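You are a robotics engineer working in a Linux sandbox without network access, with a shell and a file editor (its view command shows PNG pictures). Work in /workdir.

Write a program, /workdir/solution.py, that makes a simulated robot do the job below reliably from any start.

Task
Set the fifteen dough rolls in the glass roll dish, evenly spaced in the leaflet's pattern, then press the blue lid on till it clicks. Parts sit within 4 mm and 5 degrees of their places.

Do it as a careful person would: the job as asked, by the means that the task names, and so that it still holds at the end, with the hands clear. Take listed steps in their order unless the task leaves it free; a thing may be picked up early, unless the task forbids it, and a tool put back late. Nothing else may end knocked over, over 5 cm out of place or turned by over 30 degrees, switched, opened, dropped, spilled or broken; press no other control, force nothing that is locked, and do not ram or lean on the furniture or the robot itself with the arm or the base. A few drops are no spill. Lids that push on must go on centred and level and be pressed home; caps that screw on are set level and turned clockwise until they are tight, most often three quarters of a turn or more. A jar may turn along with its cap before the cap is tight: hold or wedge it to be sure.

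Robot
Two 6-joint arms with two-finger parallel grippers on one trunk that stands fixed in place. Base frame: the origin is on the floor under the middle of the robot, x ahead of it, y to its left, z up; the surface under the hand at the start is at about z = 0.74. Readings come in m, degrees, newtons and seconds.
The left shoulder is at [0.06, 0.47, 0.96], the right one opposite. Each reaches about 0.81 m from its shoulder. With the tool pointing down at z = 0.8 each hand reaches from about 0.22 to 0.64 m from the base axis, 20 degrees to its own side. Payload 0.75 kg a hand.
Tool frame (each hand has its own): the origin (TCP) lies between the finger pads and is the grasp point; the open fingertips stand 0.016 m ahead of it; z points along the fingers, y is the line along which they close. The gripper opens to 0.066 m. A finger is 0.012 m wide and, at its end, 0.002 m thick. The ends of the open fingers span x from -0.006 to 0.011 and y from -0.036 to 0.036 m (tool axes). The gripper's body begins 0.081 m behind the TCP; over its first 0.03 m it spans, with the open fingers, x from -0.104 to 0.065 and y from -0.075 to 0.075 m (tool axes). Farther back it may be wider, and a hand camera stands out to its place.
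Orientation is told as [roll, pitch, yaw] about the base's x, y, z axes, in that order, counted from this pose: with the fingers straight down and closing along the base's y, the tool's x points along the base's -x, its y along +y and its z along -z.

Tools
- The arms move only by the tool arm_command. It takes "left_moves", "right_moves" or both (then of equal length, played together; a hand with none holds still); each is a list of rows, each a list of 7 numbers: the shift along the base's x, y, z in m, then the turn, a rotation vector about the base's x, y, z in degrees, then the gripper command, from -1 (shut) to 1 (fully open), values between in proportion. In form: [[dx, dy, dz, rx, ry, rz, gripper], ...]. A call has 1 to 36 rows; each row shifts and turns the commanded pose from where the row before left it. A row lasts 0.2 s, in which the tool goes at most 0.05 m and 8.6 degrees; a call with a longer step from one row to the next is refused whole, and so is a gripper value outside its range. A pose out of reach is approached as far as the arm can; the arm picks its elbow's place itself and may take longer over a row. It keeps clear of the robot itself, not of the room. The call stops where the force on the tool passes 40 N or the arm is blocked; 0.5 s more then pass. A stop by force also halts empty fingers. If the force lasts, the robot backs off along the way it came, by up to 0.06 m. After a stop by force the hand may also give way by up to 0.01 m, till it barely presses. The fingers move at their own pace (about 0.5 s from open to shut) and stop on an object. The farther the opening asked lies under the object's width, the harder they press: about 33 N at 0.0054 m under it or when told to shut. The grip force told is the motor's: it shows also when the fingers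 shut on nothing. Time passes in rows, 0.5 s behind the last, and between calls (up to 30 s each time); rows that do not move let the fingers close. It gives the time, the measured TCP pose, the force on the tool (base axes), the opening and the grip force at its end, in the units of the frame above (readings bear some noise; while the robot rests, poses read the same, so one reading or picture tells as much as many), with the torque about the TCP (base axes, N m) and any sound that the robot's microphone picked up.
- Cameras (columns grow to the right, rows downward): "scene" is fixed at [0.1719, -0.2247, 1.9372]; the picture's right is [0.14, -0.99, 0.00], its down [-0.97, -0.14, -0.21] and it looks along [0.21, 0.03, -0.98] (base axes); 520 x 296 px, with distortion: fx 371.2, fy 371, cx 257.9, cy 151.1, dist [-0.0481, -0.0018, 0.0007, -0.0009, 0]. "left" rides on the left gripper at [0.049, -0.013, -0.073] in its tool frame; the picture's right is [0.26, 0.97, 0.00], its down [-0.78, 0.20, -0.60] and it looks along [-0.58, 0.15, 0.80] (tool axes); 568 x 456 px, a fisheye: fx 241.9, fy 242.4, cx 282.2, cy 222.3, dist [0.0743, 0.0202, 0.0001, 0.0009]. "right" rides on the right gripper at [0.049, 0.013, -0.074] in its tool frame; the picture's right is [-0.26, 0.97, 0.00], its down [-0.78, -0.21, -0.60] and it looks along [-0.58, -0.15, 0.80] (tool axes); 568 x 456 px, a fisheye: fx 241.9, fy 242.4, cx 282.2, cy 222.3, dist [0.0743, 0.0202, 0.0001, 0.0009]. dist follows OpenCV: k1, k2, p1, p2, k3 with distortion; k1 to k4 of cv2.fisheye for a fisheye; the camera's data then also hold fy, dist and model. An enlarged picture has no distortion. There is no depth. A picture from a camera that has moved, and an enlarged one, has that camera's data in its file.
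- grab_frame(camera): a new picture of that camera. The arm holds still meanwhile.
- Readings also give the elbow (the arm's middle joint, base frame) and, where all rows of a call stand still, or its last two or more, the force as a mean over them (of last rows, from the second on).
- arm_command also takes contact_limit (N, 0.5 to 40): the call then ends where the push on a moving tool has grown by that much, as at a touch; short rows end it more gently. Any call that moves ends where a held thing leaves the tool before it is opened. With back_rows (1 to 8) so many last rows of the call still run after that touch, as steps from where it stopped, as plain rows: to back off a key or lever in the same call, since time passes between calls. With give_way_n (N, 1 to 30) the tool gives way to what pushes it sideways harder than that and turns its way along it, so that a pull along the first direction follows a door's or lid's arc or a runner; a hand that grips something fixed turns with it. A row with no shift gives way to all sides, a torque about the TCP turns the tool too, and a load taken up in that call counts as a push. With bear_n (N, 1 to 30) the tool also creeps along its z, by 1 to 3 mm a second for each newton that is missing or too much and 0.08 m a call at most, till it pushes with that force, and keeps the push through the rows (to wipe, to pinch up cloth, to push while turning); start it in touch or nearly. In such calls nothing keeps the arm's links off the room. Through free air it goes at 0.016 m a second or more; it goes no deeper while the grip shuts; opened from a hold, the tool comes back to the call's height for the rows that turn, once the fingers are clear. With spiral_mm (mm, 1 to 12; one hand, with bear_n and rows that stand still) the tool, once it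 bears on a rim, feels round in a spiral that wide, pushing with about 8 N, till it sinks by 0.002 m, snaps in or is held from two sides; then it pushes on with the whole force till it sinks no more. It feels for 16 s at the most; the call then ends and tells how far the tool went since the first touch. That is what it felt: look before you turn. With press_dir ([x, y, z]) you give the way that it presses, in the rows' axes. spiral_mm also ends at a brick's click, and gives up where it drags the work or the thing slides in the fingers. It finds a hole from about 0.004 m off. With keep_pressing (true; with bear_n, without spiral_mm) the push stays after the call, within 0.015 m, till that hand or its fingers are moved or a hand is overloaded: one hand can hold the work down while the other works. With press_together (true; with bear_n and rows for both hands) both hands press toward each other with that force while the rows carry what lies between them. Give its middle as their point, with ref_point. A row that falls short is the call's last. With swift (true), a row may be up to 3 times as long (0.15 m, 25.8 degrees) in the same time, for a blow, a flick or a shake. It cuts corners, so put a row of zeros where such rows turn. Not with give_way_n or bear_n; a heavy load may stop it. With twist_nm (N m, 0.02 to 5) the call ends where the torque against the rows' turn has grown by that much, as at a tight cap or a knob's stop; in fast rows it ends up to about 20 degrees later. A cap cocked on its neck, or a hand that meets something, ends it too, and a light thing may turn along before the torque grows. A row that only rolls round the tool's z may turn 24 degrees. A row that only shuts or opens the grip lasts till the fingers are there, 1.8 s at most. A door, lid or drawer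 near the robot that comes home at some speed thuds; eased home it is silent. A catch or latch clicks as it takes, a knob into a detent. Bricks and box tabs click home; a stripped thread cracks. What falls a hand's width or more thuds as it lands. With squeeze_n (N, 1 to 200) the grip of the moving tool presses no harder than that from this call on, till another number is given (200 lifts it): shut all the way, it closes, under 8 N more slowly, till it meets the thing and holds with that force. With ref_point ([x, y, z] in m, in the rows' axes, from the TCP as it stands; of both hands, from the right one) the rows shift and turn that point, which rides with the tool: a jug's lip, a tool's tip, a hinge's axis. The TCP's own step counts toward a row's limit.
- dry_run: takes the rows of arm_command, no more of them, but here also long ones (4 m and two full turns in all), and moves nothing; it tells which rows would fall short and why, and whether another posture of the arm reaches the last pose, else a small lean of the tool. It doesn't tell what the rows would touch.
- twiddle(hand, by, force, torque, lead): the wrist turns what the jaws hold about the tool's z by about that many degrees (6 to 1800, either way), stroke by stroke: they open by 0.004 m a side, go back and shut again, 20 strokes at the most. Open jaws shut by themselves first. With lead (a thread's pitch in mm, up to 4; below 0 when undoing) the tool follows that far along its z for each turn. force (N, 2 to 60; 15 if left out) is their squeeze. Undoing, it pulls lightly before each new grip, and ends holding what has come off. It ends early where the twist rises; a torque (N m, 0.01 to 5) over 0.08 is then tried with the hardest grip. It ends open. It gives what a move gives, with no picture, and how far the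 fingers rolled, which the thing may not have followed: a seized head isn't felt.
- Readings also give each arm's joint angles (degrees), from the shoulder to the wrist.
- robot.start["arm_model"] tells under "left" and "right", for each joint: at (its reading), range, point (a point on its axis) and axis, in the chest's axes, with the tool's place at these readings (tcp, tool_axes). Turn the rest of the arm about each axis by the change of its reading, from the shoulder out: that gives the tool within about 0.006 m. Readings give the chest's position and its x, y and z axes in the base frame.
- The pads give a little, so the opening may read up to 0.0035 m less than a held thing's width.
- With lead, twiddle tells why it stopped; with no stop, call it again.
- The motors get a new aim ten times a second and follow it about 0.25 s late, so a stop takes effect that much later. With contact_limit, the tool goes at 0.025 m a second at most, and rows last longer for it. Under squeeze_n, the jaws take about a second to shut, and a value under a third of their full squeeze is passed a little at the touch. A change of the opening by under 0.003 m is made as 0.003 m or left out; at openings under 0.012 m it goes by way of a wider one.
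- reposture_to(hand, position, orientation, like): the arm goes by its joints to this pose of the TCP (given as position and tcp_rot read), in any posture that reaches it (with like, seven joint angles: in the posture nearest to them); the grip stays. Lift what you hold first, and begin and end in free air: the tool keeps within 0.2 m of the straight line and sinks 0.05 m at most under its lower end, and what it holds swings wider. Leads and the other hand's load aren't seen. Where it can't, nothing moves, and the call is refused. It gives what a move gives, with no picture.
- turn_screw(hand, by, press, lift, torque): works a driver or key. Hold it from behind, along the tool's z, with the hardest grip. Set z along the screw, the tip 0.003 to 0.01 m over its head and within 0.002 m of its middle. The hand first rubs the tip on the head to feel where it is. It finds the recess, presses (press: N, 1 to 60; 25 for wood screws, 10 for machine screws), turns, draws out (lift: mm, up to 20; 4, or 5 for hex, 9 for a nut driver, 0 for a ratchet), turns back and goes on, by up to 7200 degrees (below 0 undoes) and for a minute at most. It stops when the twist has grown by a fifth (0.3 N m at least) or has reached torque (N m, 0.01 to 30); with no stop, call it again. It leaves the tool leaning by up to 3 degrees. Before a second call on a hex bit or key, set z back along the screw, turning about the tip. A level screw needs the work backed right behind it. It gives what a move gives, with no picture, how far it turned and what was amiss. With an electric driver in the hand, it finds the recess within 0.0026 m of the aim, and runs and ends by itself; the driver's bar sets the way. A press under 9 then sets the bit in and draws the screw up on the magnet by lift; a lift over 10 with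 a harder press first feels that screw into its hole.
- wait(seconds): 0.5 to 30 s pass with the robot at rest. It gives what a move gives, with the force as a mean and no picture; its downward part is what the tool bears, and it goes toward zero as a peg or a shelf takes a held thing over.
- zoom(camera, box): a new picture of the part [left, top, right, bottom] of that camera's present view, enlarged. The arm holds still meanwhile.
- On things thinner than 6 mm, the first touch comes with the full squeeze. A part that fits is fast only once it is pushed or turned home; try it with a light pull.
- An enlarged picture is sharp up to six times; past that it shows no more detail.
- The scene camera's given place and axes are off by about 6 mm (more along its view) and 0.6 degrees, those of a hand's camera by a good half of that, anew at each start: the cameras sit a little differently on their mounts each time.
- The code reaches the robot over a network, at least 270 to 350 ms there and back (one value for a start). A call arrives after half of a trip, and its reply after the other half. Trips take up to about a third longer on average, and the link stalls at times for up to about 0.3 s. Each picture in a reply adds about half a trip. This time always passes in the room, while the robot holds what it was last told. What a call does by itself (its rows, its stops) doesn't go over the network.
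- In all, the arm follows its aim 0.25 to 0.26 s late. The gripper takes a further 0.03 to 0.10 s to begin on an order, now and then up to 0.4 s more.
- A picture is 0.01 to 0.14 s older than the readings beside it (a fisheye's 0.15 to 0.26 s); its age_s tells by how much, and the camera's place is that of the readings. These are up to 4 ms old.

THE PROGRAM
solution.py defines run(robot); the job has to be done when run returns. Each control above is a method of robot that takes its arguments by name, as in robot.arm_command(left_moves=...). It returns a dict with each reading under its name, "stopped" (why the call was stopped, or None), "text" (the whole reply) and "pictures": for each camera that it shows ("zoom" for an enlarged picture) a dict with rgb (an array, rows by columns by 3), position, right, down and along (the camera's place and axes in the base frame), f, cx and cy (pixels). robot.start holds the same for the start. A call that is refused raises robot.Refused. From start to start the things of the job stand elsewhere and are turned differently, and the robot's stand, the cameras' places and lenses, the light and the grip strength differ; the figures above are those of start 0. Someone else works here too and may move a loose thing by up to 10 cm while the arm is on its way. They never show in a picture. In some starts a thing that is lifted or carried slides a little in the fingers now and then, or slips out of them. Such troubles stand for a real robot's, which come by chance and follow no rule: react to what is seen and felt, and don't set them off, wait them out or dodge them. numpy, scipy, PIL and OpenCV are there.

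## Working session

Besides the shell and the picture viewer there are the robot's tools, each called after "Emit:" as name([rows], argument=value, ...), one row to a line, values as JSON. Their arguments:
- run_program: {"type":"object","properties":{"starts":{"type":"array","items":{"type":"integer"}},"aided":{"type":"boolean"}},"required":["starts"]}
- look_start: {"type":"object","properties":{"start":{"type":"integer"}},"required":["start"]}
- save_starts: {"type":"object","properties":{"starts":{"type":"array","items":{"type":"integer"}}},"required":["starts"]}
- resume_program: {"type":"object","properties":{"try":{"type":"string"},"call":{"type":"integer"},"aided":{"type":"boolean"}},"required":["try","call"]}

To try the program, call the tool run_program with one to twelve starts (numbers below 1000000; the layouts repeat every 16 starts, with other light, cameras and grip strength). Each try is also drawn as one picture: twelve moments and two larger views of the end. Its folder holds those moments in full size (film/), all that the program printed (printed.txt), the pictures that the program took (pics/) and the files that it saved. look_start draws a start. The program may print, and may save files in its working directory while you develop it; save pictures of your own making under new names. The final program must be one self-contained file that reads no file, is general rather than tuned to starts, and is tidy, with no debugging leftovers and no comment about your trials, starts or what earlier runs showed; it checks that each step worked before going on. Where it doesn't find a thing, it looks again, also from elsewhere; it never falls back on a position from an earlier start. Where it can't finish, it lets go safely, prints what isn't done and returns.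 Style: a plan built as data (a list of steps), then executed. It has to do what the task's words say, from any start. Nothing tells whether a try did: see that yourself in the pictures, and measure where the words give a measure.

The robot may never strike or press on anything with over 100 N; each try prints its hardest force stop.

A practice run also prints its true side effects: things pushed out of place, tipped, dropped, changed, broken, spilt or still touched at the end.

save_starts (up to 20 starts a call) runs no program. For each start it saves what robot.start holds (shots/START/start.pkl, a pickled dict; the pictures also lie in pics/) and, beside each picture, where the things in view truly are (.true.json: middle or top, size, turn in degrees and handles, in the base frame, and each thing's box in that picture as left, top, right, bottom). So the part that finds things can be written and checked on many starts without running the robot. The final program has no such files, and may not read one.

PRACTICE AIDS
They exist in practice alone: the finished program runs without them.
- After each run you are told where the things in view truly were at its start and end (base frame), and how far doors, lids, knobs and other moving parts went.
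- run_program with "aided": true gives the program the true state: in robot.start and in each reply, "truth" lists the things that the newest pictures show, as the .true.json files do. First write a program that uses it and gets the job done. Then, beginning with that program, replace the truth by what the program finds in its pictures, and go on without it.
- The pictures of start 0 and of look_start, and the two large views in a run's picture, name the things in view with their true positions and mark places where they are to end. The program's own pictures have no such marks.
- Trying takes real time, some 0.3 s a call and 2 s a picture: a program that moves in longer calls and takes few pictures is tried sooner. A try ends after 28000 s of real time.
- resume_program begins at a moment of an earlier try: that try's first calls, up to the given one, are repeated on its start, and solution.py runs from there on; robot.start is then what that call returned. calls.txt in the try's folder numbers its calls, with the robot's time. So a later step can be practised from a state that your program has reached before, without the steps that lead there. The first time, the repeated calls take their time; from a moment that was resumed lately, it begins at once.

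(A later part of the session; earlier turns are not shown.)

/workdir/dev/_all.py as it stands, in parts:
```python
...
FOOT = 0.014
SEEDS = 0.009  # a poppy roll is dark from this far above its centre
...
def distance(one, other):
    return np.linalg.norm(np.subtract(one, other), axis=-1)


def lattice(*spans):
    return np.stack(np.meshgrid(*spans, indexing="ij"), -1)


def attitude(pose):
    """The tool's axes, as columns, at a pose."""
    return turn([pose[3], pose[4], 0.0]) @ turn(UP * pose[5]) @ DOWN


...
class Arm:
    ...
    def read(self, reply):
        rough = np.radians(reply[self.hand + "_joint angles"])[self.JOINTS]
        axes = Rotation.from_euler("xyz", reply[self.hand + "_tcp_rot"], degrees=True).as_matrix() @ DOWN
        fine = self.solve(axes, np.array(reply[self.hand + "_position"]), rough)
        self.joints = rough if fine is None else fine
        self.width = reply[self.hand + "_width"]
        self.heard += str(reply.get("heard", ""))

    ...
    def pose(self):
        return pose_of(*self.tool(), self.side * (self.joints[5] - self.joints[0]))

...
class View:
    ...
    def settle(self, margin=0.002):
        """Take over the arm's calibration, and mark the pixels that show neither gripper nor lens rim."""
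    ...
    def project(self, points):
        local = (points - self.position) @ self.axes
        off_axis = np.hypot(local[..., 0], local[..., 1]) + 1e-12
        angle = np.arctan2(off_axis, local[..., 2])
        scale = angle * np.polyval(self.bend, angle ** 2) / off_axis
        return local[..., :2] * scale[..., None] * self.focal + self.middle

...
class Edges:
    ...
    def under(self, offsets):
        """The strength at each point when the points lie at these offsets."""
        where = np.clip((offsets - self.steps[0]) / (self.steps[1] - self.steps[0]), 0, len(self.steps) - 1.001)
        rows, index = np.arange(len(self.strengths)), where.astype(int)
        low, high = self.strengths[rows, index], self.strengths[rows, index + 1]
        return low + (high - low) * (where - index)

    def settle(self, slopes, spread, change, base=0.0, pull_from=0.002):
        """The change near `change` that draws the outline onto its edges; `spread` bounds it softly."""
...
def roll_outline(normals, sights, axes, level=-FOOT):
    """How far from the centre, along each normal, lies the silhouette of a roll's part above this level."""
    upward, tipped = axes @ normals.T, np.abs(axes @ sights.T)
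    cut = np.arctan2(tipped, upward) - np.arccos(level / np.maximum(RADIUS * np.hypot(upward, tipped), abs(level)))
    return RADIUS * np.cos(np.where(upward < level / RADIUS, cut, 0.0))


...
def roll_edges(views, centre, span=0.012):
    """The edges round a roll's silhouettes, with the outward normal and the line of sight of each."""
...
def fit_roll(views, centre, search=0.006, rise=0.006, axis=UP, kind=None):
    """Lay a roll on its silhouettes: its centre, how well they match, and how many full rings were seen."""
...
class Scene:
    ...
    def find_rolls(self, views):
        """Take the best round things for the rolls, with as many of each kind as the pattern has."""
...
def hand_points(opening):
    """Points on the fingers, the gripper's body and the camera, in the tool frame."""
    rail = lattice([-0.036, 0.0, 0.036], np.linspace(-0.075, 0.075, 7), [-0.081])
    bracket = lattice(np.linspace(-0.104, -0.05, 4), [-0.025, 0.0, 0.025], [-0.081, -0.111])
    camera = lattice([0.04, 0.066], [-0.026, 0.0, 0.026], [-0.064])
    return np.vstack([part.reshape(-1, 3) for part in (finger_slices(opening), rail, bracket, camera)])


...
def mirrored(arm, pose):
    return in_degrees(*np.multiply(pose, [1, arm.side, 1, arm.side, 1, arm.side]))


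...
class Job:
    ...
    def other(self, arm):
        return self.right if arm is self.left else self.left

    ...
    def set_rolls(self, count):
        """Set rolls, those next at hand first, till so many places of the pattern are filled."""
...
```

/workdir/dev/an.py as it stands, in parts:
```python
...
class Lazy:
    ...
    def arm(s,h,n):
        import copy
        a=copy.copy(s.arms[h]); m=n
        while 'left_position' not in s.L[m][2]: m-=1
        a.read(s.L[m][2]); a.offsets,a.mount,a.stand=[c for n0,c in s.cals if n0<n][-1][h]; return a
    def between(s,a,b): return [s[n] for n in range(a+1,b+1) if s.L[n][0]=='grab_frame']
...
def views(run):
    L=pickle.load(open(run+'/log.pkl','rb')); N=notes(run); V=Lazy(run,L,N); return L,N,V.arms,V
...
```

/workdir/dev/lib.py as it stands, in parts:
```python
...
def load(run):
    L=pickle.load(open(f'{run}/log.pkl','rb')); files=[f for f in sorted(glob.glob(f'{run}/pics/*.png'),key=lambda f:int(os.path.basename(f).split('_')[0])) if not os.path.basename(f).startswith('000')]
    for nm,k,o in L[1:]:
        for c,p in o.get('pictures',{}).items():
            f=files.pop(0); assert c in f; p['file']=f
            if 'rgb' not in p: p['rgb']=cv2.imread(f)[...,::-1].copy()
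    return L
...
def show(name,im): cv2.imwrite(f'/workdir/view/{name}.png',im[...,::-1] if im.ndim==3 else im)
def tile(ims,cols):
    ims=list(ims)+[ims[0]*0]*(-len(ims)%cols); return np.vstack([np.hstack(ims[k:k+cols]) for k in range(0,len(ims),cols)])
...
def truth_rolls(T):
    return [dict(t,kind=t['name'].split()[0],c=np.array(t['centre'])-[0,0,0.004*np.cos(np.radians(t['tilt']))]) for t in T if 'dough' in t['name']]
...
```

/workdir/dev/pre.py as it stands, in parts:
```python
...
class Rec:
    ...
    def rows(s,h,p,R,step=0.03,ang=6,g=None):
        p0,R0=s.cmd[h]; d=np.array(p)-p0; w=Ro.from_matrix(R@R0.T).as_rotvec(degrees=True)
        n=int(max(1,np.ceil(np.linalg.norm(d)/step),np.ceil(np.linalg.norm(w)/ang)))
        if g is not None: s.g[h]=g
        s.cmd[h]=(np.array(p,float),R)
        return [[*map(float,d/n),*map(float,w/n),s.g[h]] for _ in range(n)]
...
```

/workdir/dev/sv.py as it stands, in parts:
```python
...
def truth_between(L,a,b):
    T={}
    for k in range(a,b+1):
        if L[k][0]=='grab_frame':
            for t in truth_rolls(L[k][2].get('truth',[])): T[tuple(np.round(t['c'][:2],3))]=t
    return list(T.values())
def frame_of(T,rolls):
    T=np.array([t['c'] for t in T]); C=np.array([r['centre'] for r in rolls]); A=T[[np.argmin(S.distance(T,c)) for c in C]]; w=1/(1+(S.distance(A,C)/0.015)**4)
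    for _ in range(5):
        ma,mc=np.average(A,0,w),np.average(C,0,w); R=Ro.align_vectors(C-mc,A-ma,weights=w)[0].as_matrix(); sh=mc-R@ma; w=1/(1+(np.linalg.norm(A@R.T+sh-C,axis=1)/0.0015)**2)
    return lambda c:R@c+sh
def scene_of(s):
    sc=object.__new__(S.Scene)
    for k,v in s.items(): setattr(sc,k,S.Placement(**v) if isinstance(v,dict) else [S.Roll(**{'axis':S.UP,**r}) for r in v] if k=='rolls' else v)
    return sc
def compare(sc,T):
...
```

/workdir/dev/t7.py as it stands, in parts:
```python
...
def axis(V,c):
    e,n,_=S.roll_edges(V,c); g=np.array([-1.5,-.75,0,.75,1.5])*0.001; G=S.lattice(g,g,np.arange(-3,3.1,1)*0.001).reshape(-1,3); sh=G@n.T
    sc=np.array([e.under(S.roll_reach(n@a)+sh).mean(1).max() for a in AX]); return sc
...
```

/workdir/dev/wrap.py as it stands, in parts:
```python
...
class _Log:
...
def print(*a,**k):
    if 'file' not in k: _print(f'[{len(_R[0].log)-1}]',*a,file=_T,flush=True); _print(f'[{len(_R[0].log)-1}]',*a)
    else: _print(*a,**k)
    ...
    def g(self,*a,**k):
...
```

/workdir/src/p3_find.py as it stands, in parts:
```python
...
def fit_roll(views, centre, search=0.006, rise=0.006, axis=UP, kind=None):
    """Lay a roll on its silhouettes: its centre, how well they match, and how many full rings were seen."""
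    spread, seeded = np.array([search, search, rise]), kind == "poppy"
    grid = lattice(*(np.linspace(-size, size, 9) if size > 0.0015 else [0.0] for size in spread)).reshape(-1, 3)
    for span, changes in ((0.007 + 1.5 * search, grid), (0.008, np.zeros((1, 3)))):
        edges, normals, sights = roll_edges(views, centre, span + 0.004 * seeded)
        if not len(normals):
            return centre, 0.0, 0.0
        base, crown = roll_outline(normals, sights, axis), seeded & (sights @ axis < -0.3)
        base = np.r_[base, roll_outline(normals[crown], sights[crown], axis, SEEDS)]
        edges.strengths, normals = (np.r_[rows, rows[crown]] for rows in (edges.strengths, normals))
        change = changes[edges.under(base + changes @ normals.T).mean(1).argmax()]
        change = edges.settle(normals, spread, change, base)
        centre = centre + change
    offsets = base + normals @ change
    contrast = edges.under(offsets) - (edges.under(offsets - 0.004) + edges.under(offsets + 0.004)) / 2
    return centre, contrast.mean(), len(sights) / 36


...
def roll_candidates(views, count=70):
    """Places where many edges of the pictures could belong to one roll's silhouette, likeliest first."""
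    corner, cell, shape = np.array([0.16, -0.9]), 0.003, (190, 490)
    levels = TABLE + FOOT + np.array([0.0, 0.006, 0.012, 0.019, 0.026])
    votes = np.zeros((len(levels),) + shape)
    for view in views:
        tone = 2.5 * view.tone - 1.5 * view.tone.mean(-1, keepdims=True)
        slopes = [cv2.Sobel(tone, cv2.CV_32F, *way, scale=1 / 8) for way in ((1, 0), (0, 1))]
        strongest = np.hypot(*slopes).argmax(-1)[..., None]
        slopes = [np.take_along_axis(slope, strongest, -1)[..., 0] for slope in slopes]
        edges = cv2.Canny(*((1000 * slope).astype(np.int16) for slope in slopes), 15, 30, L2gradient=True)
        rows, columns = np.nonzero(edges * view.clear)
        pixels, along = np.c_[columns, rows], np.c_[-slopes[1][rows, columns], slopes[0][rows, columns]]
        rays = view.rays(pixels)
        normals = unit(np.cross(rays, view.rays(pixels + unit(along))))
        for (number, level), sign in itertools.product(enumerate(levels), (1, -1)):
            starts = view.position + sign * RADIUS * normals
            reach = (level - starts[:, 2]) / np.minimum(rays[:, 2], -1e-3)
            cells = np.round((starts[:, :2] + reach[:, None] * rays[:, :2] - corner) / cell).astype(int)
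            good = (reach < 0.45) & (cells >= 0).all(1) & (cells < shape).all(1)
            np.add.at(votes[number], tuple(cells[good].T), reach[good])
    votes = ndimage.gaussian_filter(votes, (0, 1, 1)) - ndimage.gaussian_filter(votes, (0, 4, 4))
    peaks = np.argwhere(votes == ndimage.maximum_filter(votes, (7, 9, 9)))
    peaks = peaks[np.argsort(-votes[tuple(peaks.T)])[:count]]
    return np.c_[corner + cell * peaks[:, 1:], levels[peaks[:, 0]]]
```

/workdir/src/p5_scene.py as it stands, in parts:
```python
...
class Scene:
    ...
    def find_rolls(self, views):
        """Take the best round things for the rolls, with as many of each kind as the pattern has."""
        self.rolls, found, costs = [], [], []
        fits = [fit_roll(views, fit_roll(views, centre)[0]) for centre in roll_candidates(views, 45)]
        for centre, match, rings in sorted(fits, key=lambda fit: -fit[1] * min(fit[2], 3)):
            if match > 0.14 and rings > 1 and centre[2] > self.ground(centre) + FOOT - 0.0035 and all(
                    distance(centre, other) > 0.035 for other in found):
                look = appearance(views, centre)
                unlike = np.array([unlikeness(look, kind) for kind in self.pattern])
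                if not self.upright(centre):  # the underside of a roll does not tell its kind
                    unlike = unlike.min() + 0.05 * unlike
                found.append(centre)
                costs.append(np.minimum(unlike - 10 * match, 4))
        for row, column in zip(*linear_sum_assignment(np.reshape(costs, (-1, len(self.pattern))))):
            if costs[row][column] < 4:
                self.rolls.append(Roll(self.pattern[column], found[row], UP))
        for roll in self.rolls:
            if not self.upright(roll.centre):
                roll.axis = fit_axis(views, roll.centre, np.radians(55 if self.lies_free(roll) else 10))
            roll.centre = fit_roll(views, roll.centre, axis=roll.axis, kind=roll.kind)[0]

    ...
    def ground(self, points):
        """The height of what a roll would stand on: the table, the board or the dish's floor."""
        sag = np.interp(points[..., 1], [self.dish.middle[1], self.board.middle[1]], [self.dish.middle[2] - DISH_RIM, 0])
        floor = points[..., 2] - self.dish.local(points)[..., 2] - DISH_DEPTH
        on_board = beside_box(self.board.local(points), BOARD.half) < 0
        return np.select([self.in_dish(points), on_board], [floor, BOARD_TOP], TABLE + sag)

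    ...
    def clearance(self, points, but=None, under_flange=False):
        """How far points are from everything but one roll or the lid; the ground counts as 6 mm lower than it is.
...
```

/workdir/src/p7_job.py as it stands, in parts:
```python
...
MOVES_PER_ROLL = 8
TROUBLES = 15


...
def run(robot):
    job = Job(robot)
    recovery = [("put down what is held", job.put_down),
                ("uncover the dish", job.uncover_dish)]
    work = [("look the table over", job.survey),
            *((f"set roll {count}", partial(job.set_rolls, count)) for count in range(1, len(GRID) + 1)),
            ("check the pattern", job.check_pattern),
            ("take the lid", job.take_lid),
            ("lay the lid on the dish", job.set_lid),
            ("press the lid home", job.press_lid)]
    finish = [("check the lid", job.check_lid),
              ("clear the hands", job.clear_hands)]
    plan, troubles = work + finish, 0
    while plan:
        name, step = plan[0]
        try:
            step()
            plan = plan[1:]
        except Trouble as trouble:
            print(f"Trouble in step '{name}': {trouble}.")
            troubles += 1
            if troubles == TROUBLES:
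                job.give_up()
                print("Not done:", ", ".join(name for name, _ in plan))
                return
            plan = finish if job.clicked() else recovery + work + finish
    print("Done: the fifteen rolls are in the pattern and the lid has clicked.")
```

View /workdir/view/a.png

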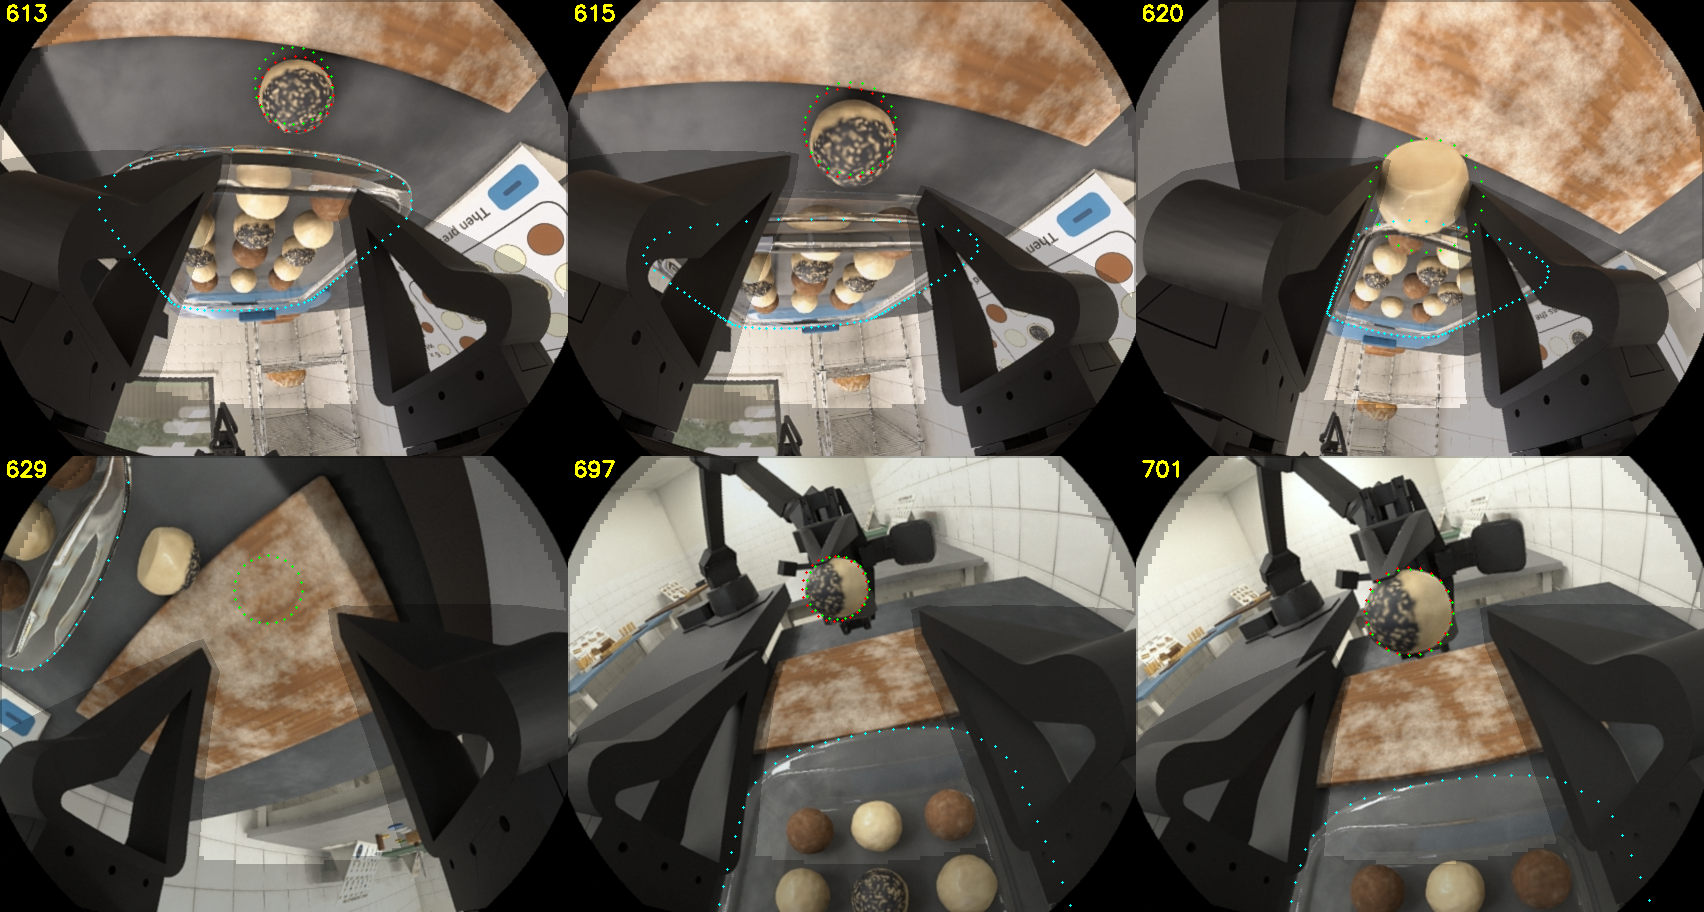

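```bash
cd /workdir && cat > dev/pp.py <<'EOF'
# collect single-view looks at rolls (with truth) into a pickle for model tests
import sys; sys.path.insert(0,'dev')
from sv import *
out=[]
for run in sys.argv[1:]:
    L,N,arms,V=views(run); f=None; ph=None
    for n in N:
        if n['name']=='survey' and 'trouble' not in n: T0=truth_between(L,n['n0'],n['n1']); f=frame_of(T0,n['scene']['rolls']); sc=scene_of(n['scene'])
        if n['name'] in('take','pass_on','leave'): k=0; ph=n['name']
        if n['name']!='see_roll' or ph=='pass_on' or ph is None: continue
        k+=1; r=n['args'][1]
        if r['kind']!='poppy': continue
        T=[t for t in truth_rolls(L[n['n0']][2].get('truth',[])) if t['kind']=='poppy']
        if not T: continue
        t=min(T,key=lambda t:S.distance(f(t['c'])[:2],r['centre'][:2])); c=f(t['c'])
        if S.distance(c[:2],r['centre'][:2])>0.012: continue
        out.append((run,n['n0'],ph,k,r['centre'],r.get('axis',S.UP),c,t['tilt']))
pickle.dump(out,open('dev/pp.pkl','wb')); print(len(out))
EOF
timeout 550 python3 dev/pp.py runs/012_* runs/013_* runs/015_*
cat > dev/pq.py <<'EOF'
import sys; sys.path.insert(0,'dev')
from sv import *
import itertools
E=pickle.load(open('dev/pp.pkl','rb')); rows=[]
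for run,ev in itertools.groupby(E,key=lambda e:e[0]):
    L,N,arms,V=views(run)
    for _,n,ph,k,c0,ax,c,tilt in ev:
        v=V[n]; s=0.005 if (ph=='take' and k==2) else 0.008
        a=S.fit_roll([v],c0,s,0.0002,ax); b=S.fit_roll([v],c0,s,0.0002,ax,'poppy')
        ea,eb,e0=(1000*S.distance(x[:2],c[:2]) for x in (a[0],b[0],c0)); rows.append((ea,eb,a[1],b[1]))
        if max(ea,eb)>3.2 or min(a[1],b[1])<0.12: print(run[5:],n,ph,k,'tilt',tilt,'prior %.1f old %.1f (%.2f) new %.1f (%.2f)'%(e0,ea,a[1],eb,b[1]))
R=np.array(rows); print(len(R),'rms',np.sqrt((R[:,:2]**2).mean(0)),'>3mm',(R[:,:2]>3).sum(0),'>5mm',(R[:,:2]>5).sum(0))
EOF
timeout 500 python3 dev/pq.py
```

```text
487
012_start48 160 take 1 tilt 0 prior 0.9 old 7.6 (0.15) new 0.3 (0.29)
012_start61 344 take 1 tilt 0 prior 1.5 old 3.6 (0.23) new 0.1 (0.33)
012_start61 597 take 1 tilt 0 prior 0.9 old 3.7 (0.28) new 0.3 (0.37)
012_start66 354 take 1 tilt 0 prior 2.7 old 3.6 (0.18) new 0.3 (0.32)
013_start82 524 take 2 tilt 81 prior 2.7 old 2.7 (0.20) new 4.8 (0.19)
013_start87 456 take 1 tilt 0 prior 0.6 old 5.6 (0.25) new 1.6 (0.27)
013_start87 475 leave 1 tilt 0 prior 0.4 old 6.1 (0.10) new 2.3 (0.27)
013_start87 603 take 1 tilt 0 prior 1.6 old 2.9 (0.10) new 2.0 (0.22)
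013_start87 657 take 1 tilt 0 prior 0.5 old 3.0 (0.11) new 1.6 (0.24)
013_start87 659 take 2 tilt 0 prior 0.5 old 3.8 (0.16) new 1.7 (0.21)
013_start92 191 take 1 tilt 143 prior 5.7 old 3.7 (0.82) new 3.6 (0.60)
013_start92 193 take 2 tilt 143 prior 3.7 old 3.6 (0.77) new 3.5 (0.57)
013_start93 302 take 1 tilt 101 prior 5.0 old 5.8 (0.57) new 5.8 (0.47)
013_start93 305 take 2 tilt 101 prior 5.8 old 5.3 (0.56) new 5.4 (0.35)
013_start93 507 take 1 tilt 0 prior 1.4 old 4.8 (0.18) new 0.9 (0.27)
013_start93 563 take 1 tilt 0 prior 0.5 old 4.8 (0.17) new 0.7 (0.26)
013_start93 617 take 1 tilt 0 prior 0.9 old 4.5 (0.17) new 1.1 (0.26)
013_start93 903 take 1 tilt 0 prior 0.3 old 4.2 (0.18) new 0.8 (0.22)
013_start93 905 take 2 tilt 0 prior 4.2 old 4.0 (0.15) new 0.7 (0.22)
013_start93 1038 take 1 tilt 0 prior 0.7 old 1.5 (0.11) new 1.1 (0.31)
013_start93 1044 take 2 tilt 0 prior 1.5 old 0.8 (0.12) new 0.9 (0.26)
013_start94 928 take 1 tilt 100 prior 8.1 old 4.5 (0.38) new 4.8 (0.45)
013_start94 931 take 2 tilt 100 prior 4.5 old 4.7 (0.39) new 4.7 (0.40)
015_start95 613 take 1 tilt 0 prior 0.8 old 0.6 (0.46) new 6.5 (0.27)
015_start95 615 take 2 tilt 0 prior 6.5 old 0.6 (0.42) new 9.1 (0.23)
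015_start95 684 take 1 tilt 121 prior 4.2 old 5.1 (0.57) new 5.1 (0.57)
015_start95 686 take 2 tilt 121 prior 5.1 old 4.6 (0.50) new 4.6 (0.55)
015_start95 771 take 1 tilt 62 prior 3.7 old 3.8 (0.34) new 3.9 (0.38)
015_start95 775 take 2 tilt 62 prior 3.9 old 4.1 (0.15) new 4.0 (0.26)
487 rms [1.4934 1.33  ] >3mm [26 13] >5mm [6 5]
```

```bash
cd /workdir && cat > dev/pr.py <<'EOF'
import sys; sys.path.insert(0,'dev')
from sv import *
E=pickle.load(open('dev/pp.pkl','rb')); ims=[]
for tag,n in ('015_start95',613),('015_start95',615),('012_start48',160),('013_start87',456),('013_start93',507),('012_start61',344):
    e=[e for e in E if e[0].endswith(tag) and e[1]==n][0]; L,N,arms,V=views(e[0]); v=V[n]; c=e[6].copy(); c[2]=e[4][2]
    K=4; p=v.project(c).round().astype(int); x0,y0=np.maximum(p-65,0); im=cv2.resize(v.rgb[y0:y0+130,x0:x0+130],None,fx=K,fy=K,interpolation=cv2.INTER_CUBIC); im=cv2.copyMakeBorder(im,0,520-im.shape[0],0,520-im.shape[1],0)
    edges,normals,sights=S.roll_edges([v],c,0.02)
    for lev,col in (-S.FOOT,(0,255,0)),(S.SEEDS,(255,0,0)):
        b=S.roll_outline(normals,sights,S.UP,lev)
        for q in v.project(c+normals*b[:,None]): cv2.circle(im,tuple(((q-[x0,y0]+0.5)*K).round().astype(int).tolist()),2,col,-1)
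    cv2.putText(im,f'{tag} {n} {sights[:,2].mean():.2f}',(5,20),0,0.7,(255,255,0),2); ims.append(im)
show('a',tile(ims,3))
EOF
timeout 300 python3 dev/pr.py
```

```text
(no output)
```

View /workdir/view/a.png

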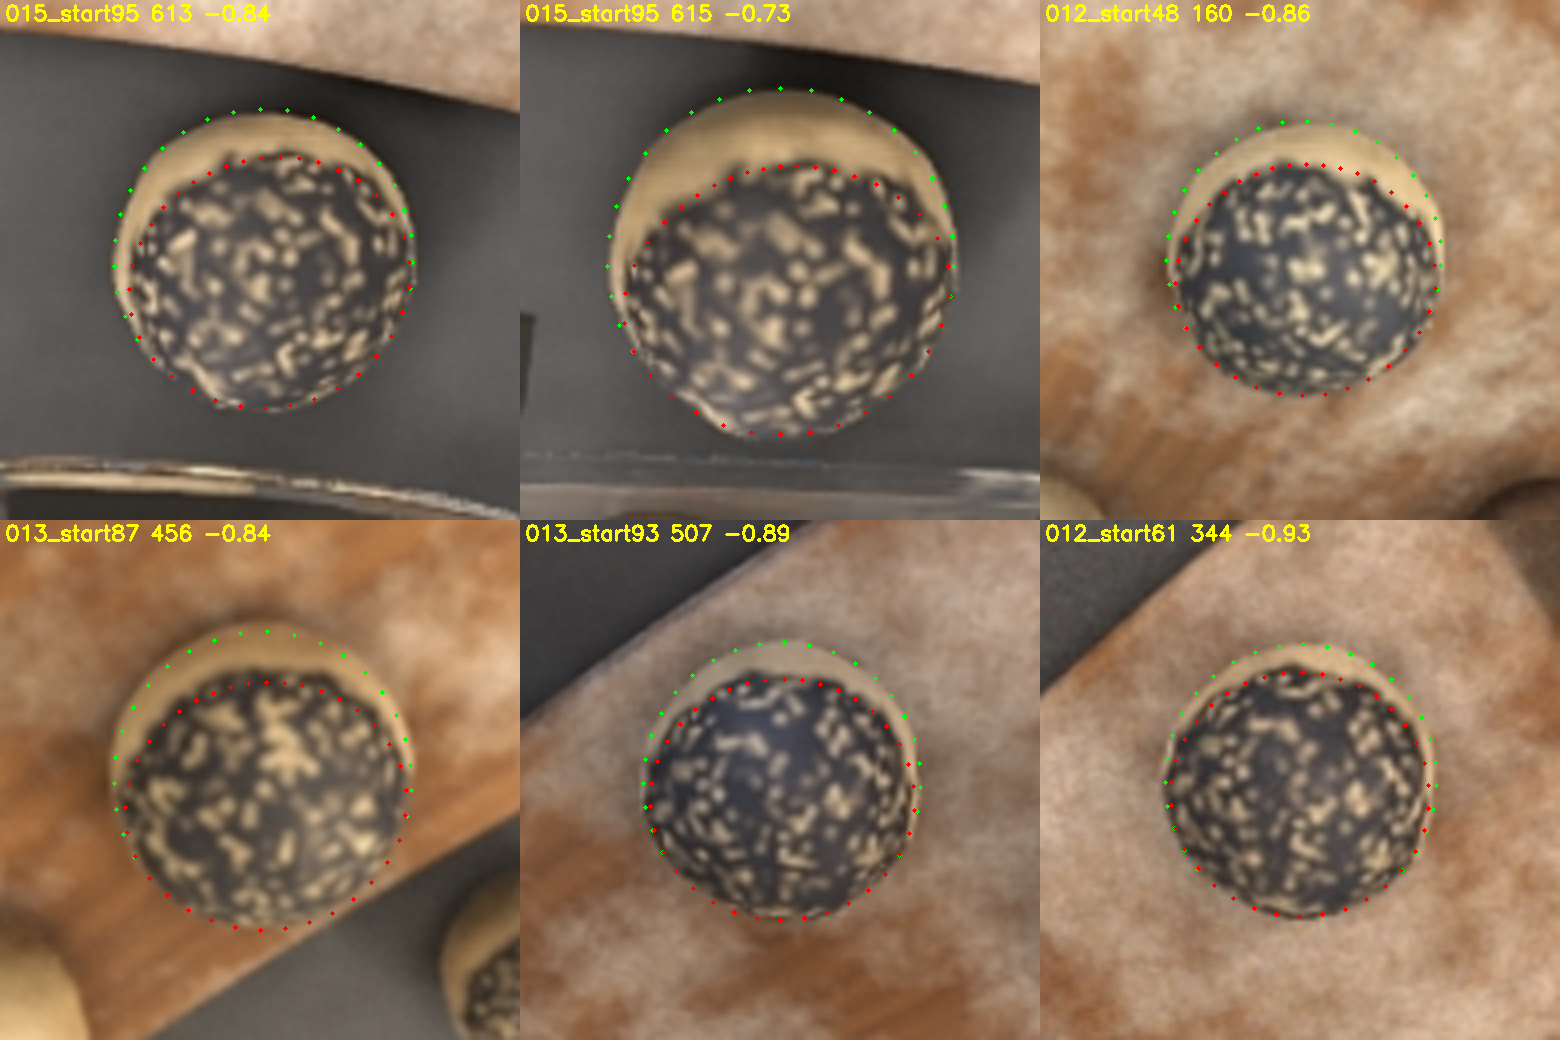

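```bash
cd /workdir && cat > dev/pq.py <<'EOF'
import sys; sys.path.insert(0,'dev')
from sv import *
import itertools
from S import *
def fit(views, centre, search, rise, axis, kind, con=0.0, prior=0.0, outer=0.0):
    spread, seeded = np.array([search, search, rise]), kind == "poppy"
    grid = lattice(*(np.linspace(-size, size, 9) if size > 0.0015 else [0.0] for size in spread)).reshape(-1, 3)
    for span, changes in ((0.007 + 1.5 * search, grid), (0.008, np.zeros((1, 3)))):
        edges, normals, sights = roll_edges(views, centre, span + 0.004 * seeded)
        if not len(normals): return centre, 0.0, 0.0
        base, crown = roll_outline(normals, sights, axis), seeded & (sights @ axis < -0.3)
        base = np.r_[base, roll_outline(normals[crown], sights[crown], axis, SEEDS)]
        edges.strengths, normals = (np.r_[rows, rows[crown]] for rows in (edges.strengths, normals))
        o=base + changes @ normals.T
        sc=(edges.under(o)-con*(edges.under(o-0.004)+edges.under(o+0.004))/2-outer*edges.under(o+0.004)).mean(1)-prior*distance(changes,0)
        change = changes[sc.argmax()]
        change = edges.settle(normals, spread, change, base)
        centre = centre + change
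    offsets = base + normals @ change
    contrast = edges.under(offsets) - (edges.under(offsets - 0.004) + edges.under(offsets + 0.004)) / 2
    return centre, contrast.mean(), len(sights) / 36
E=pickle.load(open('dev/pp.pkl','rb')); rows=[]
names=['old','new','best','con1','outer1','prior10','con1+p10','outer.5']
for run,ev in itertools.groupby(E,key=lambda e:e[0]):
    L,N,arms,V=views(run)
    for _,n,ph,k,c0,ax,c,tilt in ev:
        if tilt>10: continue
        v=V[n]; s=0.005 if (ph=='take' and k==2) else 0.008
        A=([v],c0,s,0.0002,ax); F=[fit(*A,None),fit(*A,'poppy')]; F.append(max(F,key=lambda f:f[1]))
        F+=[fit(*A,'poppy',con=1),fit(*A,'poppy',outer=1),fit(*A,'poppy',prior=10),fit(*A,'poppy',con=1,prior=10),fit(*A,'poppy',outer=.5)]
        e=[1000*S.distance(f[0][:2],c[:2]) for f in F]; rows.append(e+[f[1] for f in F])
        if max(e[1:])>3: print(run[5:],n,ph,k,'prior %.1f'%(1000*distance(c0[:2],c[:2])),np.round(e,1))
R=np.array(rows); m=len(names); print(names,len(R)); print('rms',np.sqrt((R[:,:m]**2).mean(0)),'>3mm',(R[:,:m]>3).sum(0),'min match',R[:,m:].min(0))
EOF
timeout 560 python3 dev/pq.py
```

```text
012_start51 90 take 1 prior 0.8 [0.9 1.  0.9 1.  3.9 1.  1.  3.9]
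012_start51 92 take 2 prior 0.9 [0.8 0.7 0.8 4.5 4.6 0.7 0.7 0.7]
012_start55 100 take 2 prior 1.3 [0.9 1.  0.9 1.  4.9 1.  1.  1. ]
012_start59 274 leave 1 prior 2.1 [3.2 2.9 3.2 2.9 2.9 2.9 2.9 2.9]
012_start59 579 take 1 prior 2.8 [3.  2.7 3.  2.7 2.7 2.7 2.7 2.7]
013_start80 628 leave 1 prior 1.0 [0.4 0.7 0.4 5.6 0.7 0.7 0.7 0.7]
013_start83 89 take 1 prior 0.4 [0.7 0.7 0.7 0.7 4.  0.7 0.7 0.7]
013_start83 156 take 2 prior 0.4 [0.7 0.2 0.7 0.2 3.1 0.2 0.2 0.2]
013_start87 98 take 1 prior 1.0 [1.3 1.3 1.3 1.3 4.  1.3 1.3 1.3]
013_start87 100 take 2 prior 1.3 [0.9 0.9 0.9 4.8 4.8 0.9 0.9 0.9]
013_start92 59 take 2 prior 2.4 [2.1 2.1 2.1 2.1 6.1 2.1 2.1 2.1]
013_start93 1114 leave 1 prior 1.2 [0.8 0.5 0.8 0.5 3.1 0.5 0.5 3.1]
015_start95 613 take 1 prior 0.8 [0.6 6.5 0.6 6.5 0.3 0.3 0.3 0.3]
015_start95 615 take 2 prior 6.5 [0.6 9.1 0.6 9.1 9.1 9.1 9.1 9.1]
['old', 'new', 'best', 'con1', 'outer1', 'prior10', 'con1+p10', 'outer.5'] 467
rms [1.3449 1.1337 1.0204 1.2142 1.2643 1.0925 1.0937 1.1301] >3mm [16  2  2  5 10  1  1  3] min match [0.1034 0.1546 0.1546 0.1546 0.1546 0.1546 0.1546 0.1546]
```

```bash
cd /workdir && python3 - <<'EOF'
p='src/p3_find.py'; s=open(p).read()
s=s.replace('''        change = changes[edges.under(base + changes @ normals.T).mean(1).argmax()]
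        change = edges.settle(normals, spread, change, base)
''','''        scores = edges.under(base + changes @ normals.T).mean(1) - 0.08 * distance(changes / spread, 0)
        change = edges.settle(normals, spread, changes[scores.argmax()], base)
''')
open(p,'w').write(s)
p='src/p7_job.py'; s=open(p).read()
s=s.replace('''TROUBLES = 15
''','''PATIENCE = 36  # surveys and troubles in all
''').replace("if troubles == TROUBLES:","if troubles + job.surveys >= PATIENCE:")
open(p,'w').write(s)
EOF
cat > dev/rs.py <<'EOF'
# redo find_rolls on the logged surveys with the present source
import sys; sys.path.insert(0,'dev')
from sv import *
for run in sys.argv[1:]:
    L,N,arms,V=views(run); good=0; allerr=[]
    for n in [n for n in N if n['name']=='survey' and 'trouble' not in n][:4]:
        T=truth_between(L,n['n0'],n['n1']); sc=scene_of(n['scene']); old=compare(sc,T)[0]; sc.find_rolls(V.between(n['n0'],n['n1'])); out,errs=compare(sc,T); allerr+=errs
        if out or old: print(run[5:],n['n0'],len(T),len(sc.rolls),'NEW','; '.join(out),'| OLD','; '.join(old))
        else: good+=1
    print(run,'clean',good,'rms %.1f'%(1000*np.sqrt(np.mean(np.square(allerr)))),flush=True)
EOF
(timeout 570 python3 dev/rs.py runs/012_* > /tmp/rs12.txt 2>&1 &) ; timeout 570 python3 dev/rs.py runs/013_* > /tmp/rs13.txt 2>&1; cat /tmp/rs12.txt /tmp/rs13.txt
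```

```text
runs/012_start48 clean 2 rms 0.9
runs/012_start49 clean 2 rms 0.9
runs/012_start51 clean 2 rms 0.8
runs/012_start55 clean 2 rms 0.8
runs/012_start58 clean 2 rms 1.0
runs/012_start59 clean 2 rms 1.0
runs/012_start60 clean 1 rms 1.2
runs/012_start61 clean 3 rms 0.7
runs/012_start63 clean 1 rms 0.7
runs/012_start66 clean 1 rms 0.8
runs/012_start68 clean 1 rms 0.7
runs/012_start70 clean 1 rms 0.7
013_start80 181 15 15 NEW rye->rye [ 0.402 -0.221  0.767] tilt 121 up False err -0.6 -3.4 -0.6 | OLD rye->rye [ 0.402 -0.221  0.767] tilt 121 up False err -0.6 -3.4 -0.6
013_start80 244 15 15 NEW rye->rye [ 0.402 -0.221  0.767] tilt 121 up False err -0.5 -3.5 -0.6 | OLD rye->rye [ 0.402 -0.221  0.767] tilt 121 up False err -0.5 -3.6 -0.7
runs/013_start80 clean 2 rms 1.0
013_start82 83 15 15 NEW rye->rye [ 0.289 -0.325  0.767] tilt 62 up False err 3.3 1.4 -1.5 | OLD rye->rye [ 0.289 -0.325  0.767] tilt 62 up False err 3.3 1.3 -1.5
013_start82 427 15 15 NEW poppy->poppy [ 0.333 -0.328  0.766] tilt 81 up False err 0.7 -3.9 1.9 | OLD poppy->poppy [ 0.333 -0.328  0.766] tilt 81 up False err 0.7 -4.0 2.0
runs/013_start82 clean 2 rms 1.2
runs/013_start83 clean 4 rms 0.9
013_start84 101 15 14 NEW MISSED rye [ 0.365 -0.18   0.809] tilt 0 | OLD rye->rye [ 0.365 -0.18   0.809] tilt 0 up False err -0.4 -0.8 -0.0
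013_start84 224 15 14 NEW MISSED rye [ 0.364 -0.18   0.809] tilt 0 | OLD rye->rye [ 0.364 -0.18   0.809] tilt 0 up False err 0.4 -0.5 0.0
runs/013_start84 clean 2 rms 0.7
013_start86 335 15 15 NEW rye->rye [ 0.303 -0.406  0.767] tilt 100 up False err 0.1 -3.2 0.2 | OLD rye->rye [ 0.303 -0.406  0.767] tilt 100 up False err 0.1 -3.2 0.1
runs/013_start86 clean 3 rms 1.0
013_start87 376 15 15 NEW rye->rye [0.343 0.044 0.773] tilt 63 up False err -0.9 3.2 0.5 | OLD rye->rye [0.343 0.044 0.773] tilt 63 up False err -0.9 3.1 0.4
runs/013_start87 clean 3 rms 1.0
013_start89 0 15 15 NEW rye->rye [0.607 0.083 0.762] tilt 117 up False err -3.6 -0.9 -0.6 | OLD rye->rye [0.607 0.083 0.762] tilt 117 up False err -3.6 -0.8 -0.8
013_start89 228 15 15 NEW rye->rye [ 0.413 -0.054  0.767] tilt 121 up False err 3.4 0.4 -0.5; rye->rye [0.607 0.083 0.762] tilt 117 up False err -3.1 -0.9 0.2 | OLD rye->rye [ 0.413 -0.054  0.767] tilt 121 up False err 3.4 0.4 -0.6; rye->rye [0.607 0.083 0.762] tilt 117 up False err -3.1 -0.9 -0.3
013_start89 356 15 15 NEW rye->rye [0.607 0.083 0.762] tilt 117 up False err -3.7 -0.8 0.5 | OLD rye->rye [0.607 0.083 0.762] tilt 117 up False err -3.6 -0.8 0.1
013_start89 436 15 15 NEW white->white [0.582 0.224 0.76 ] tilt 26 up False err -2.6 -0.3 1.7; rye->rye [0.607 0.083 0.762] tilt 117 up False err -3.5 -0.8 -0.4 | OLD rye->rye [0.607 0.083 0.762] tilt 117 up False err -3.5 -0.7 -0.8
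runs/013_start89 clean 0 rms 1.5
runs/013_start90 clean 4 rms 0.8
013_start92 0 15 15 NEW poppy->poppy [0.302 0.351 0.754] tilt 0 up True err -0.7 0.4 -3.2 | OLD 
013_start92 119 15 15 NEW poppy->poppy [ 0.294 -0.11   0.767] tilt 137 up False err -2.3 -3.7 2.9 | OLD poppy->poppy [ 0.294 -0.11   0.767] tilt 137 up False err -2.3 -3.5 2.7
runs/013_start92 clean 2 rms 1.3
013_start93 248 15 15 NEW poppy->poppy [ 0.4   -0.107  0.767] tilt 101 up False err 4.1 3.0 0.3 | OLD poppy->poppy [ 0.4   -0.107  0.767] tilt 101 up False err 4.0 3.0 0.4
runs/013_start93 clean 3 rms 0.8
013_start94 0 15 15 NEW poppy->poppy [0.361 0.342 0.754] tilt 0 up True err 0.6 1.0 -3.0 | OLD 
013_start94 264 15 15 NEW poppy->poppy [0.361 0.342 0.754] tilt 0 up True err 0.9 1.3 -3.8 | OLD 
013_start94 436 15 15 NEW poppy->poppy [0.361 0.342 0.754] tilt 0 up True err 0.9 1.2 -3.1 | OLD 
runs/013_start94 clean 1 rms 1.3
runs/013_start95 clean 4 rms 1.0
```

```bash
cd /workdir && sed -i 's/np.array(\[0.0, 0.006, 0.012, 0.019, 0.026\])/np.array([0.0, 0.006, 0.012, 0.019, 0.026, 0.035, 0.045, 0.055])/' src/p3_find.py && grep -n "levels = " src/p3_find.py
(timeout 570 python3 dev/rs.py runs/012_* > /tmp/rs12.txt 2>&1 &) ; timeout 570 python3 dev/rs.py runs/013_* > /tmp/rs13.txt 2>&1; cat /tmp/rs12.txt /tmp/rs13.txt | sed 's/| OLD.*//' | grep -v "tilt [0-9][0-9][0-9]* up False err [-0-9. ]*$"
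```

```text
102:    levels = TABLE + FOOT + np.array([0.0, 0.006, 0.012, 0.019, 0.026, 0.035, 0.045, 0.055])
runs/012_start48 clean 2 rms 0.9
runs/012_start49 clean 2 rms 0.9
runs/012_start51 clean 2 rms 0.8
runs/012_start55 clean 2 rms 0.8
runs/012_start58 clean 2 rms 1.0
runs/012_start59 clean 2 rms 1.0
runs/012_start60 clean 1 rms 1.2
runs/012_start61 clean 3 rms 0.7
runs/012_start63 clean 1 rms 0.7
runs/012_start66 clean 1 rms 0.8
runs/012_start68 clean 1 rms 0.7
runs/012_start70 clean 1 rms 0.7
runs/013_start80 clean 2 rms 1.0
runs/013_start82 clean 2 rms 1.2
runs/013_start83 clean 4 rms 0.9
013_start84 101 15 15 NEW rye->rye [ 0.365 -0.18   0.809] tilt 0 up False err -0.5 -0.8 -0.0 
013_start84 224 15 15 NEW rye->rye [ 0.364 -0.18   0.809] tilt 0 up False err 0.4 -0.5 0.0 
runs/013_start84 clean 2 rms 0.7
runs/013_start86 clean 3 rms 1.0
runs/013_start87 clean 3 rms 1.0
runs/013_start89 clean 0 rms 1.5
runs/013_start90 clean 4 rms 0.8
013_start92 0 15 15 NEW poppy->poppy [0.302 0.351 0.754] tilt 0 up True err -0.7 0.4 -3.2 
runs/013_start92 clean 2 rms 1.3
013_start93 248 15 15 NEW MISSED poppy [ 0.4   -0.107  0.767] tilt 101; FALSE poppy [ 0.637 -0.133  0.829] 
runs/013_start93 clean 3 rms 0.5
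013_start94 0 15 15 NEW poppy->poppy [0.361 0.342 0.754] tilt 0 up True err 0.6 1.0 -3.0 
013_start94 264 15 15 NEW poppy->poppy [0.361 0.342 0.754] tilt 0 up True err 0.9 1.3 -3.8 
013_start94 436 15 15 NEW poppy->poppy [0.361 0.342 0.754] tilt 0 up True err 0.9 1.2 -3.1 
runs/013_start94 clean 1 rms 1.3
runs/013_start95 clean 4 rms 1.0
```

```bash
cd /workdir && python3 - <<'EOF'
p='src/p5_scene.py'; s=open(p).read()
s=s.replace('''            if match > 0.14 and rings > 1 and centre[2] > self.ground(centre) + FOOT - 0.0035 and all(
                    distance(centre, other) > 0.035 for other in found):
''','''            sunk = centre[2] < self.ground(centre) + FOOT - 0.0035 or self.clearance(centre, under_flange=True) < 0.008
            if match > 0.14 and rings > 1 and not sunk and all(distance(centre, other) > 0.035 for other in found):
''')
open(p,'w').write(s)
EOF
(timeout 570 python3 dev/rs.py runs/012_* runs/015* runs/011* > /tmp/rs12.txt 2>&1 &) ; timeout 570 python3 dev/rs.py runs/013_* > /tmp/rs13.txt 2>&1; sleep 20; cat /tmp/rs12.txt /tmp/rs13.txt | sed 's/| OLD.*//' | grep  "MISSED\|FALSE\|clean\|Error"
```

```text
runs/012_start48 clean 2 rms 0.9
runs/012_start49 clean 2 rms 0.9
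runs/012_start51 clean 2 rms 0.8
runs/012_start55 clean 2 rms 0.8
runs/012_start58 clean 2 rms 1.0
runs/012_start59 clean 2 rms 1.0
runs/012_start60 clean 1 rms 1.2
runs/012_start61 clean 3 rms 0.7
runs/012_start63 clean 1 rms 0.7
runs/012_start66 clean 1 rms 0.8
runs/012_start68 clean 1 rms 0.7
runs/012_start70 clean 1 rms 0.7
runs/015_start95 clean 4 rms 0.9
runs/011_start53 clean 3 rms 1.1
runs/011_start57 clean 2 rms 1.2
runs/011_start62 clean 3 rms 0.9
runs/013_start80 clean 2 rms 1.0
runs/013_start82 clean 2 rms 1.2
runs/013_start83 clean 4 rms 0.9
runs/013_start84 clean 2 rms 0.7
runs/013_start86 clean 3 rms 1.0
runs/013_start87 clean 3 rms 1.0
runs/013_start89 clean 0 rms 1.5
runs/013_start90 clean 4 rms 0.8
runs/013_start92 clean 2 rms 1.3
runs/013_start93 clean 3 rms 0.8
runs/013_start94 clean 1 rms 1.3
runs/013_start95 clean 4 rms 1.0
```

```bash
cd /workdir && cat > dev/dry.py <<'EOF'
# play the plan on each first survey with the moves stubbed; prints the grips' costs
import sys; sys.path.insert(0,'dev')
from sv import *
for run in sys.argv[1:]:
    L,N,arms,V=views(run); n=[n for n in N if n['name']=='survey' and 'trouble' not in n][0]; sc=scene_of(n['scene'])
    j=object.__new__(S.Job); j.left,j.right=j.arms=[V.arm(h,n['n1']) for h in('left','right')]; j.scene=sc; log=[]
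    def room(arm,roll,pose,op): return 1000*sc.clearance(pose[:3]+S.hand_points(op)@S.attitude(pose).T,but=roll).min()
    def take(arm,roll,grip): arm.load=roll; arm.load_axis=roll.axis@S.attitude(grip); log.append('%s%.0f'%(arm.hand[0],room(arm,roll,grip,S.TAKING)))
    def leave(arm,grip,goal,drop=0): log[-1]+='>%.0f'%room(arm,arm.load,grip,S.LEAVING); arm.load.centre=goal.copy(); arm.load.axis=S.UP; arm.load=None
    def pass_on(g):
        o=j.other(g); o.load,g.load=g.load,None; o.load_axis=S.attitude(S.mirrored(o,S.RECEIVING)).T@S.attitude(S.mirrored(g,S.GIVING))@g.load_axis; log[-1]+='P'
    j.take,j.leave,j.pass_on=take,leave,pass_on; j.survey=lambda:log.append('S'); j.see_roll=lambda *a:None; j.draw_out=lambda r:log.append('TUG')
    for a in j.arms: a.look=lambda:None; a.move=lambda *a,**k:None
    try:
        for c in range(1,16): j.set_rolls(c)
    except S.Trouble as t: log.append('!! '+str(t))
    print(run[5:],int(run.split('start')[1])%16,' '.join(log),flush=True)
EOF
(timeout 570 python3 dev/dry.py runs/012_* > /tmp/d1.txt 2>&1 &) ; timeout 570 python3 dev/dry.py runs/013_start{89,94,92,80,93} runs/011_* runs/010_start8 > /tmp/d2.txt 2>&1; sleep 30; cat /tmp/d1.txt /tmp/d2.txt
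```

```text
012_start48 0 r13>13 r11>5 r13>7 r11>5 r11>4 r10>9 r9>11 r11>9 l13>13 r11>4 l13>13 r11>5 l12>13 r11>5 l12>13 r12>6 l14>13 r11>5 l12>11 r13>11 l15>13 r13>10
012_start49 1 r12>12 r14>12 r12>12 r10>9 r13>11 r10>11 l13>13 r12>4 l14>13 r12>13 l13>13 r12>4 l13>12 r12>5 l12>12 r12>5 l14>13 r12>12 l14>13 r12>9 l13>12 r12>4 l13>11 S l13>13 r12>4
012_start51 3 r13>13 r12>13 r14>12 r10>12 r13>5 r10>11 r10>5 r10>11 l11>11 r11>4 l13>13 r11>8 l12>13 r12>4 l12>13 r12>4 l12>10 r12>11 l13>13 r11>4 l14>13 r12>10
012_start55 7 r11>5 r11>10 r13>13 r11>7 l13>13 r11>4 r10>11 r10>7 l13>13 r11>8 l12>12 r12>5 l12>13 r13>13 l12>13 r11>5 l14>13 r11>5 l12>11 r11>5 l14>12 r11>5 l14>13 r13>10
012_start58 10 r13>13 r11>13 r11>12 r11>11 r7>11 r10>10 l13>13 r11>4 l14>13 r12>12 l13>13 r11>5 l12>11 r11>5 l12>13 r12>4 l13>11 r11>7 l14>13 r12>6 l15>13 r12>9 l13>12 r11>5
012_start59 11 r12>5 r14>10 r12>8 r12>12 r12>10 r12>7 r11>11 r11>8 l12>13 r12>4 l13>13 r12>5 l11>12 r13>5 l13>13 r13>5 l14>13 r12>5 l12>12 r13>11 l16>13 r13>10
012_start60 12 r12>13 r13>5 r10>11 r12>10 r11>11 l13>13 r12>5 l14>13 r12>4 l11>12 r12>8 l13>13 r12>5 l12>13 r12>5 l10>13 r12>8 l13>13 r12>4 l12>13 r12>12 l14>13 r12>9 l14>13 r12>9
012_start61 13 r8>5 r10>11 r13>12 r12>4 r11>9 r11>8 l13>13 r12>8 l11>11 r12>13 l7>12 r12>5 l12>12 r12>7 l13>13 r12>5 l13>13 r12>6 l14>13 r12>9 l13>12 r12>9 l14>13 r12>5
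012_start63 15 r12>13 r11>4 r12>12 r10>11 r11>11 r9>9 l13>13 r11>5 l12>13 r12>13 l13>13 r11>5 l13>13 r12>4 l12>11 r11>7 l14>13 r12>5 l12>12 r11>4 l13>13 r11>5 l14>12 r12>9
012_start66 2 r14>13 r11>5 r12>7 r13>13 r14>13 r13>13 r13>3 r12>4 r13>10 r12>5 r11>4 r11>11 r13>11 r12>4 l14>12 r12>9 l12>10 r12>12
012_start68 4 r13>13 r13>13 r11>5 r15>13 r10>3 r13>13 r11>4 r11>4 r12>7 r10>9 r12>9 r12>9 l11>11 r11>5 l13>13 r13>12 l14>12 r13>4
013_start89 9 r12>12 r12>4 r2>11 r11>8 l13>13 r12>12 r9>11 l13>13 r12>5 l11>13 r12>10 l12>13 r12>4 l13>13 r12>5 l14>12 r12>12 l14>13 r11>4 l13>13 r12>4 l14>13 r12>12 l9>11 S r11>8 l14>11 S r11>9
013_start94 14 r11>12 r10>12 l12>11 r11>12 l13>13 r11>8 l12>13 r11>4 l13>13 r11>5 l12>12 r11>5 l13>13 r11>7 l8>11 r11>5 l12>12 r11>5 l11>13 r11>7 l13>13 r11>5 l15>12 r11>9 l14>13 r11>9 l15P>11 S r11>9
013_start92 12 r12>13 r12>5 r11>12 r12>10 r11>11 l13>13 r12>5 l13>13 r12>4 l13>13 r12>5 l11>12 r12>5 l12>13 r12>5 l11>13 r12>8 l14>13 r12>4 l13>13 r12>12 l14>13 r12>9 l14>13 r12>9
013_start80 0 r14>13 r11>5 r13>7 r11>5 r12>4 r11>9 r9>11 r11>9 l13>13 r12>4 l12>13 r12>5 l13>13 r12>5 l12>12 r13>6 l14>13 r12>5 l11>11 r13>11 l15>13 r13>9
013_start93 13 r7>5 r11>11 r13>12 r12>4 r11>9 r11>8 l13>13 r12>8 l11>12 r13>13 l7>12 r12>5 l13>12 r12>7 l13>13 r12>5 l14>13 r13>6 l14>13 r13>10 l13>13 r13>9 l14>13 r12>5
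011_start53 5 r14>13 r13>12 r13>12 r13>9 r12>11 r11>11 l15>13 r12>5 l14>13 r12>4 l14>13 r13>13 l12>13 r13>4 l13>13 r12>5 l14>13 r12>3 l13>12 r13>9 l12>11 S r12>4 l14P>13 S r13>9
011_start57 9 r11>12 r13>4 r1>11 r11>8 l13>13 r11>12 r10>11 l13>13 r11>4 l11>13 r11>10 l11>13 r11>4 l12>13 r11>5 l14>12 r11>12 l13>13 r11>4 l13>13 r11>4 l14>13 r11>12 l10>10 S r10>8 l15>10 S r10>9
011_start62 14 r11>12 r10>12 l12>11 r11>12 l13>12 r10>8 l12>12 r11>4 l12>12 r11>5 l11>12 r11>5 l13>12 r11>7 l8>10 r11>5 l12>12 r11>5 l11>12 r11>7 l13>12 r11>5 l15>12 r11>9 l14>12 r11>9 l15P>11 S r11>9
010_start8 8 r13>13 r13>13 r13>13 r12>11 r10>7 r12>4 r11>4 r12>5 r11>9 l12>11 r11>2 r13>11 r12>11 l15>12 r11>5 l12>10 r11>1 l14>11 r12>4
```

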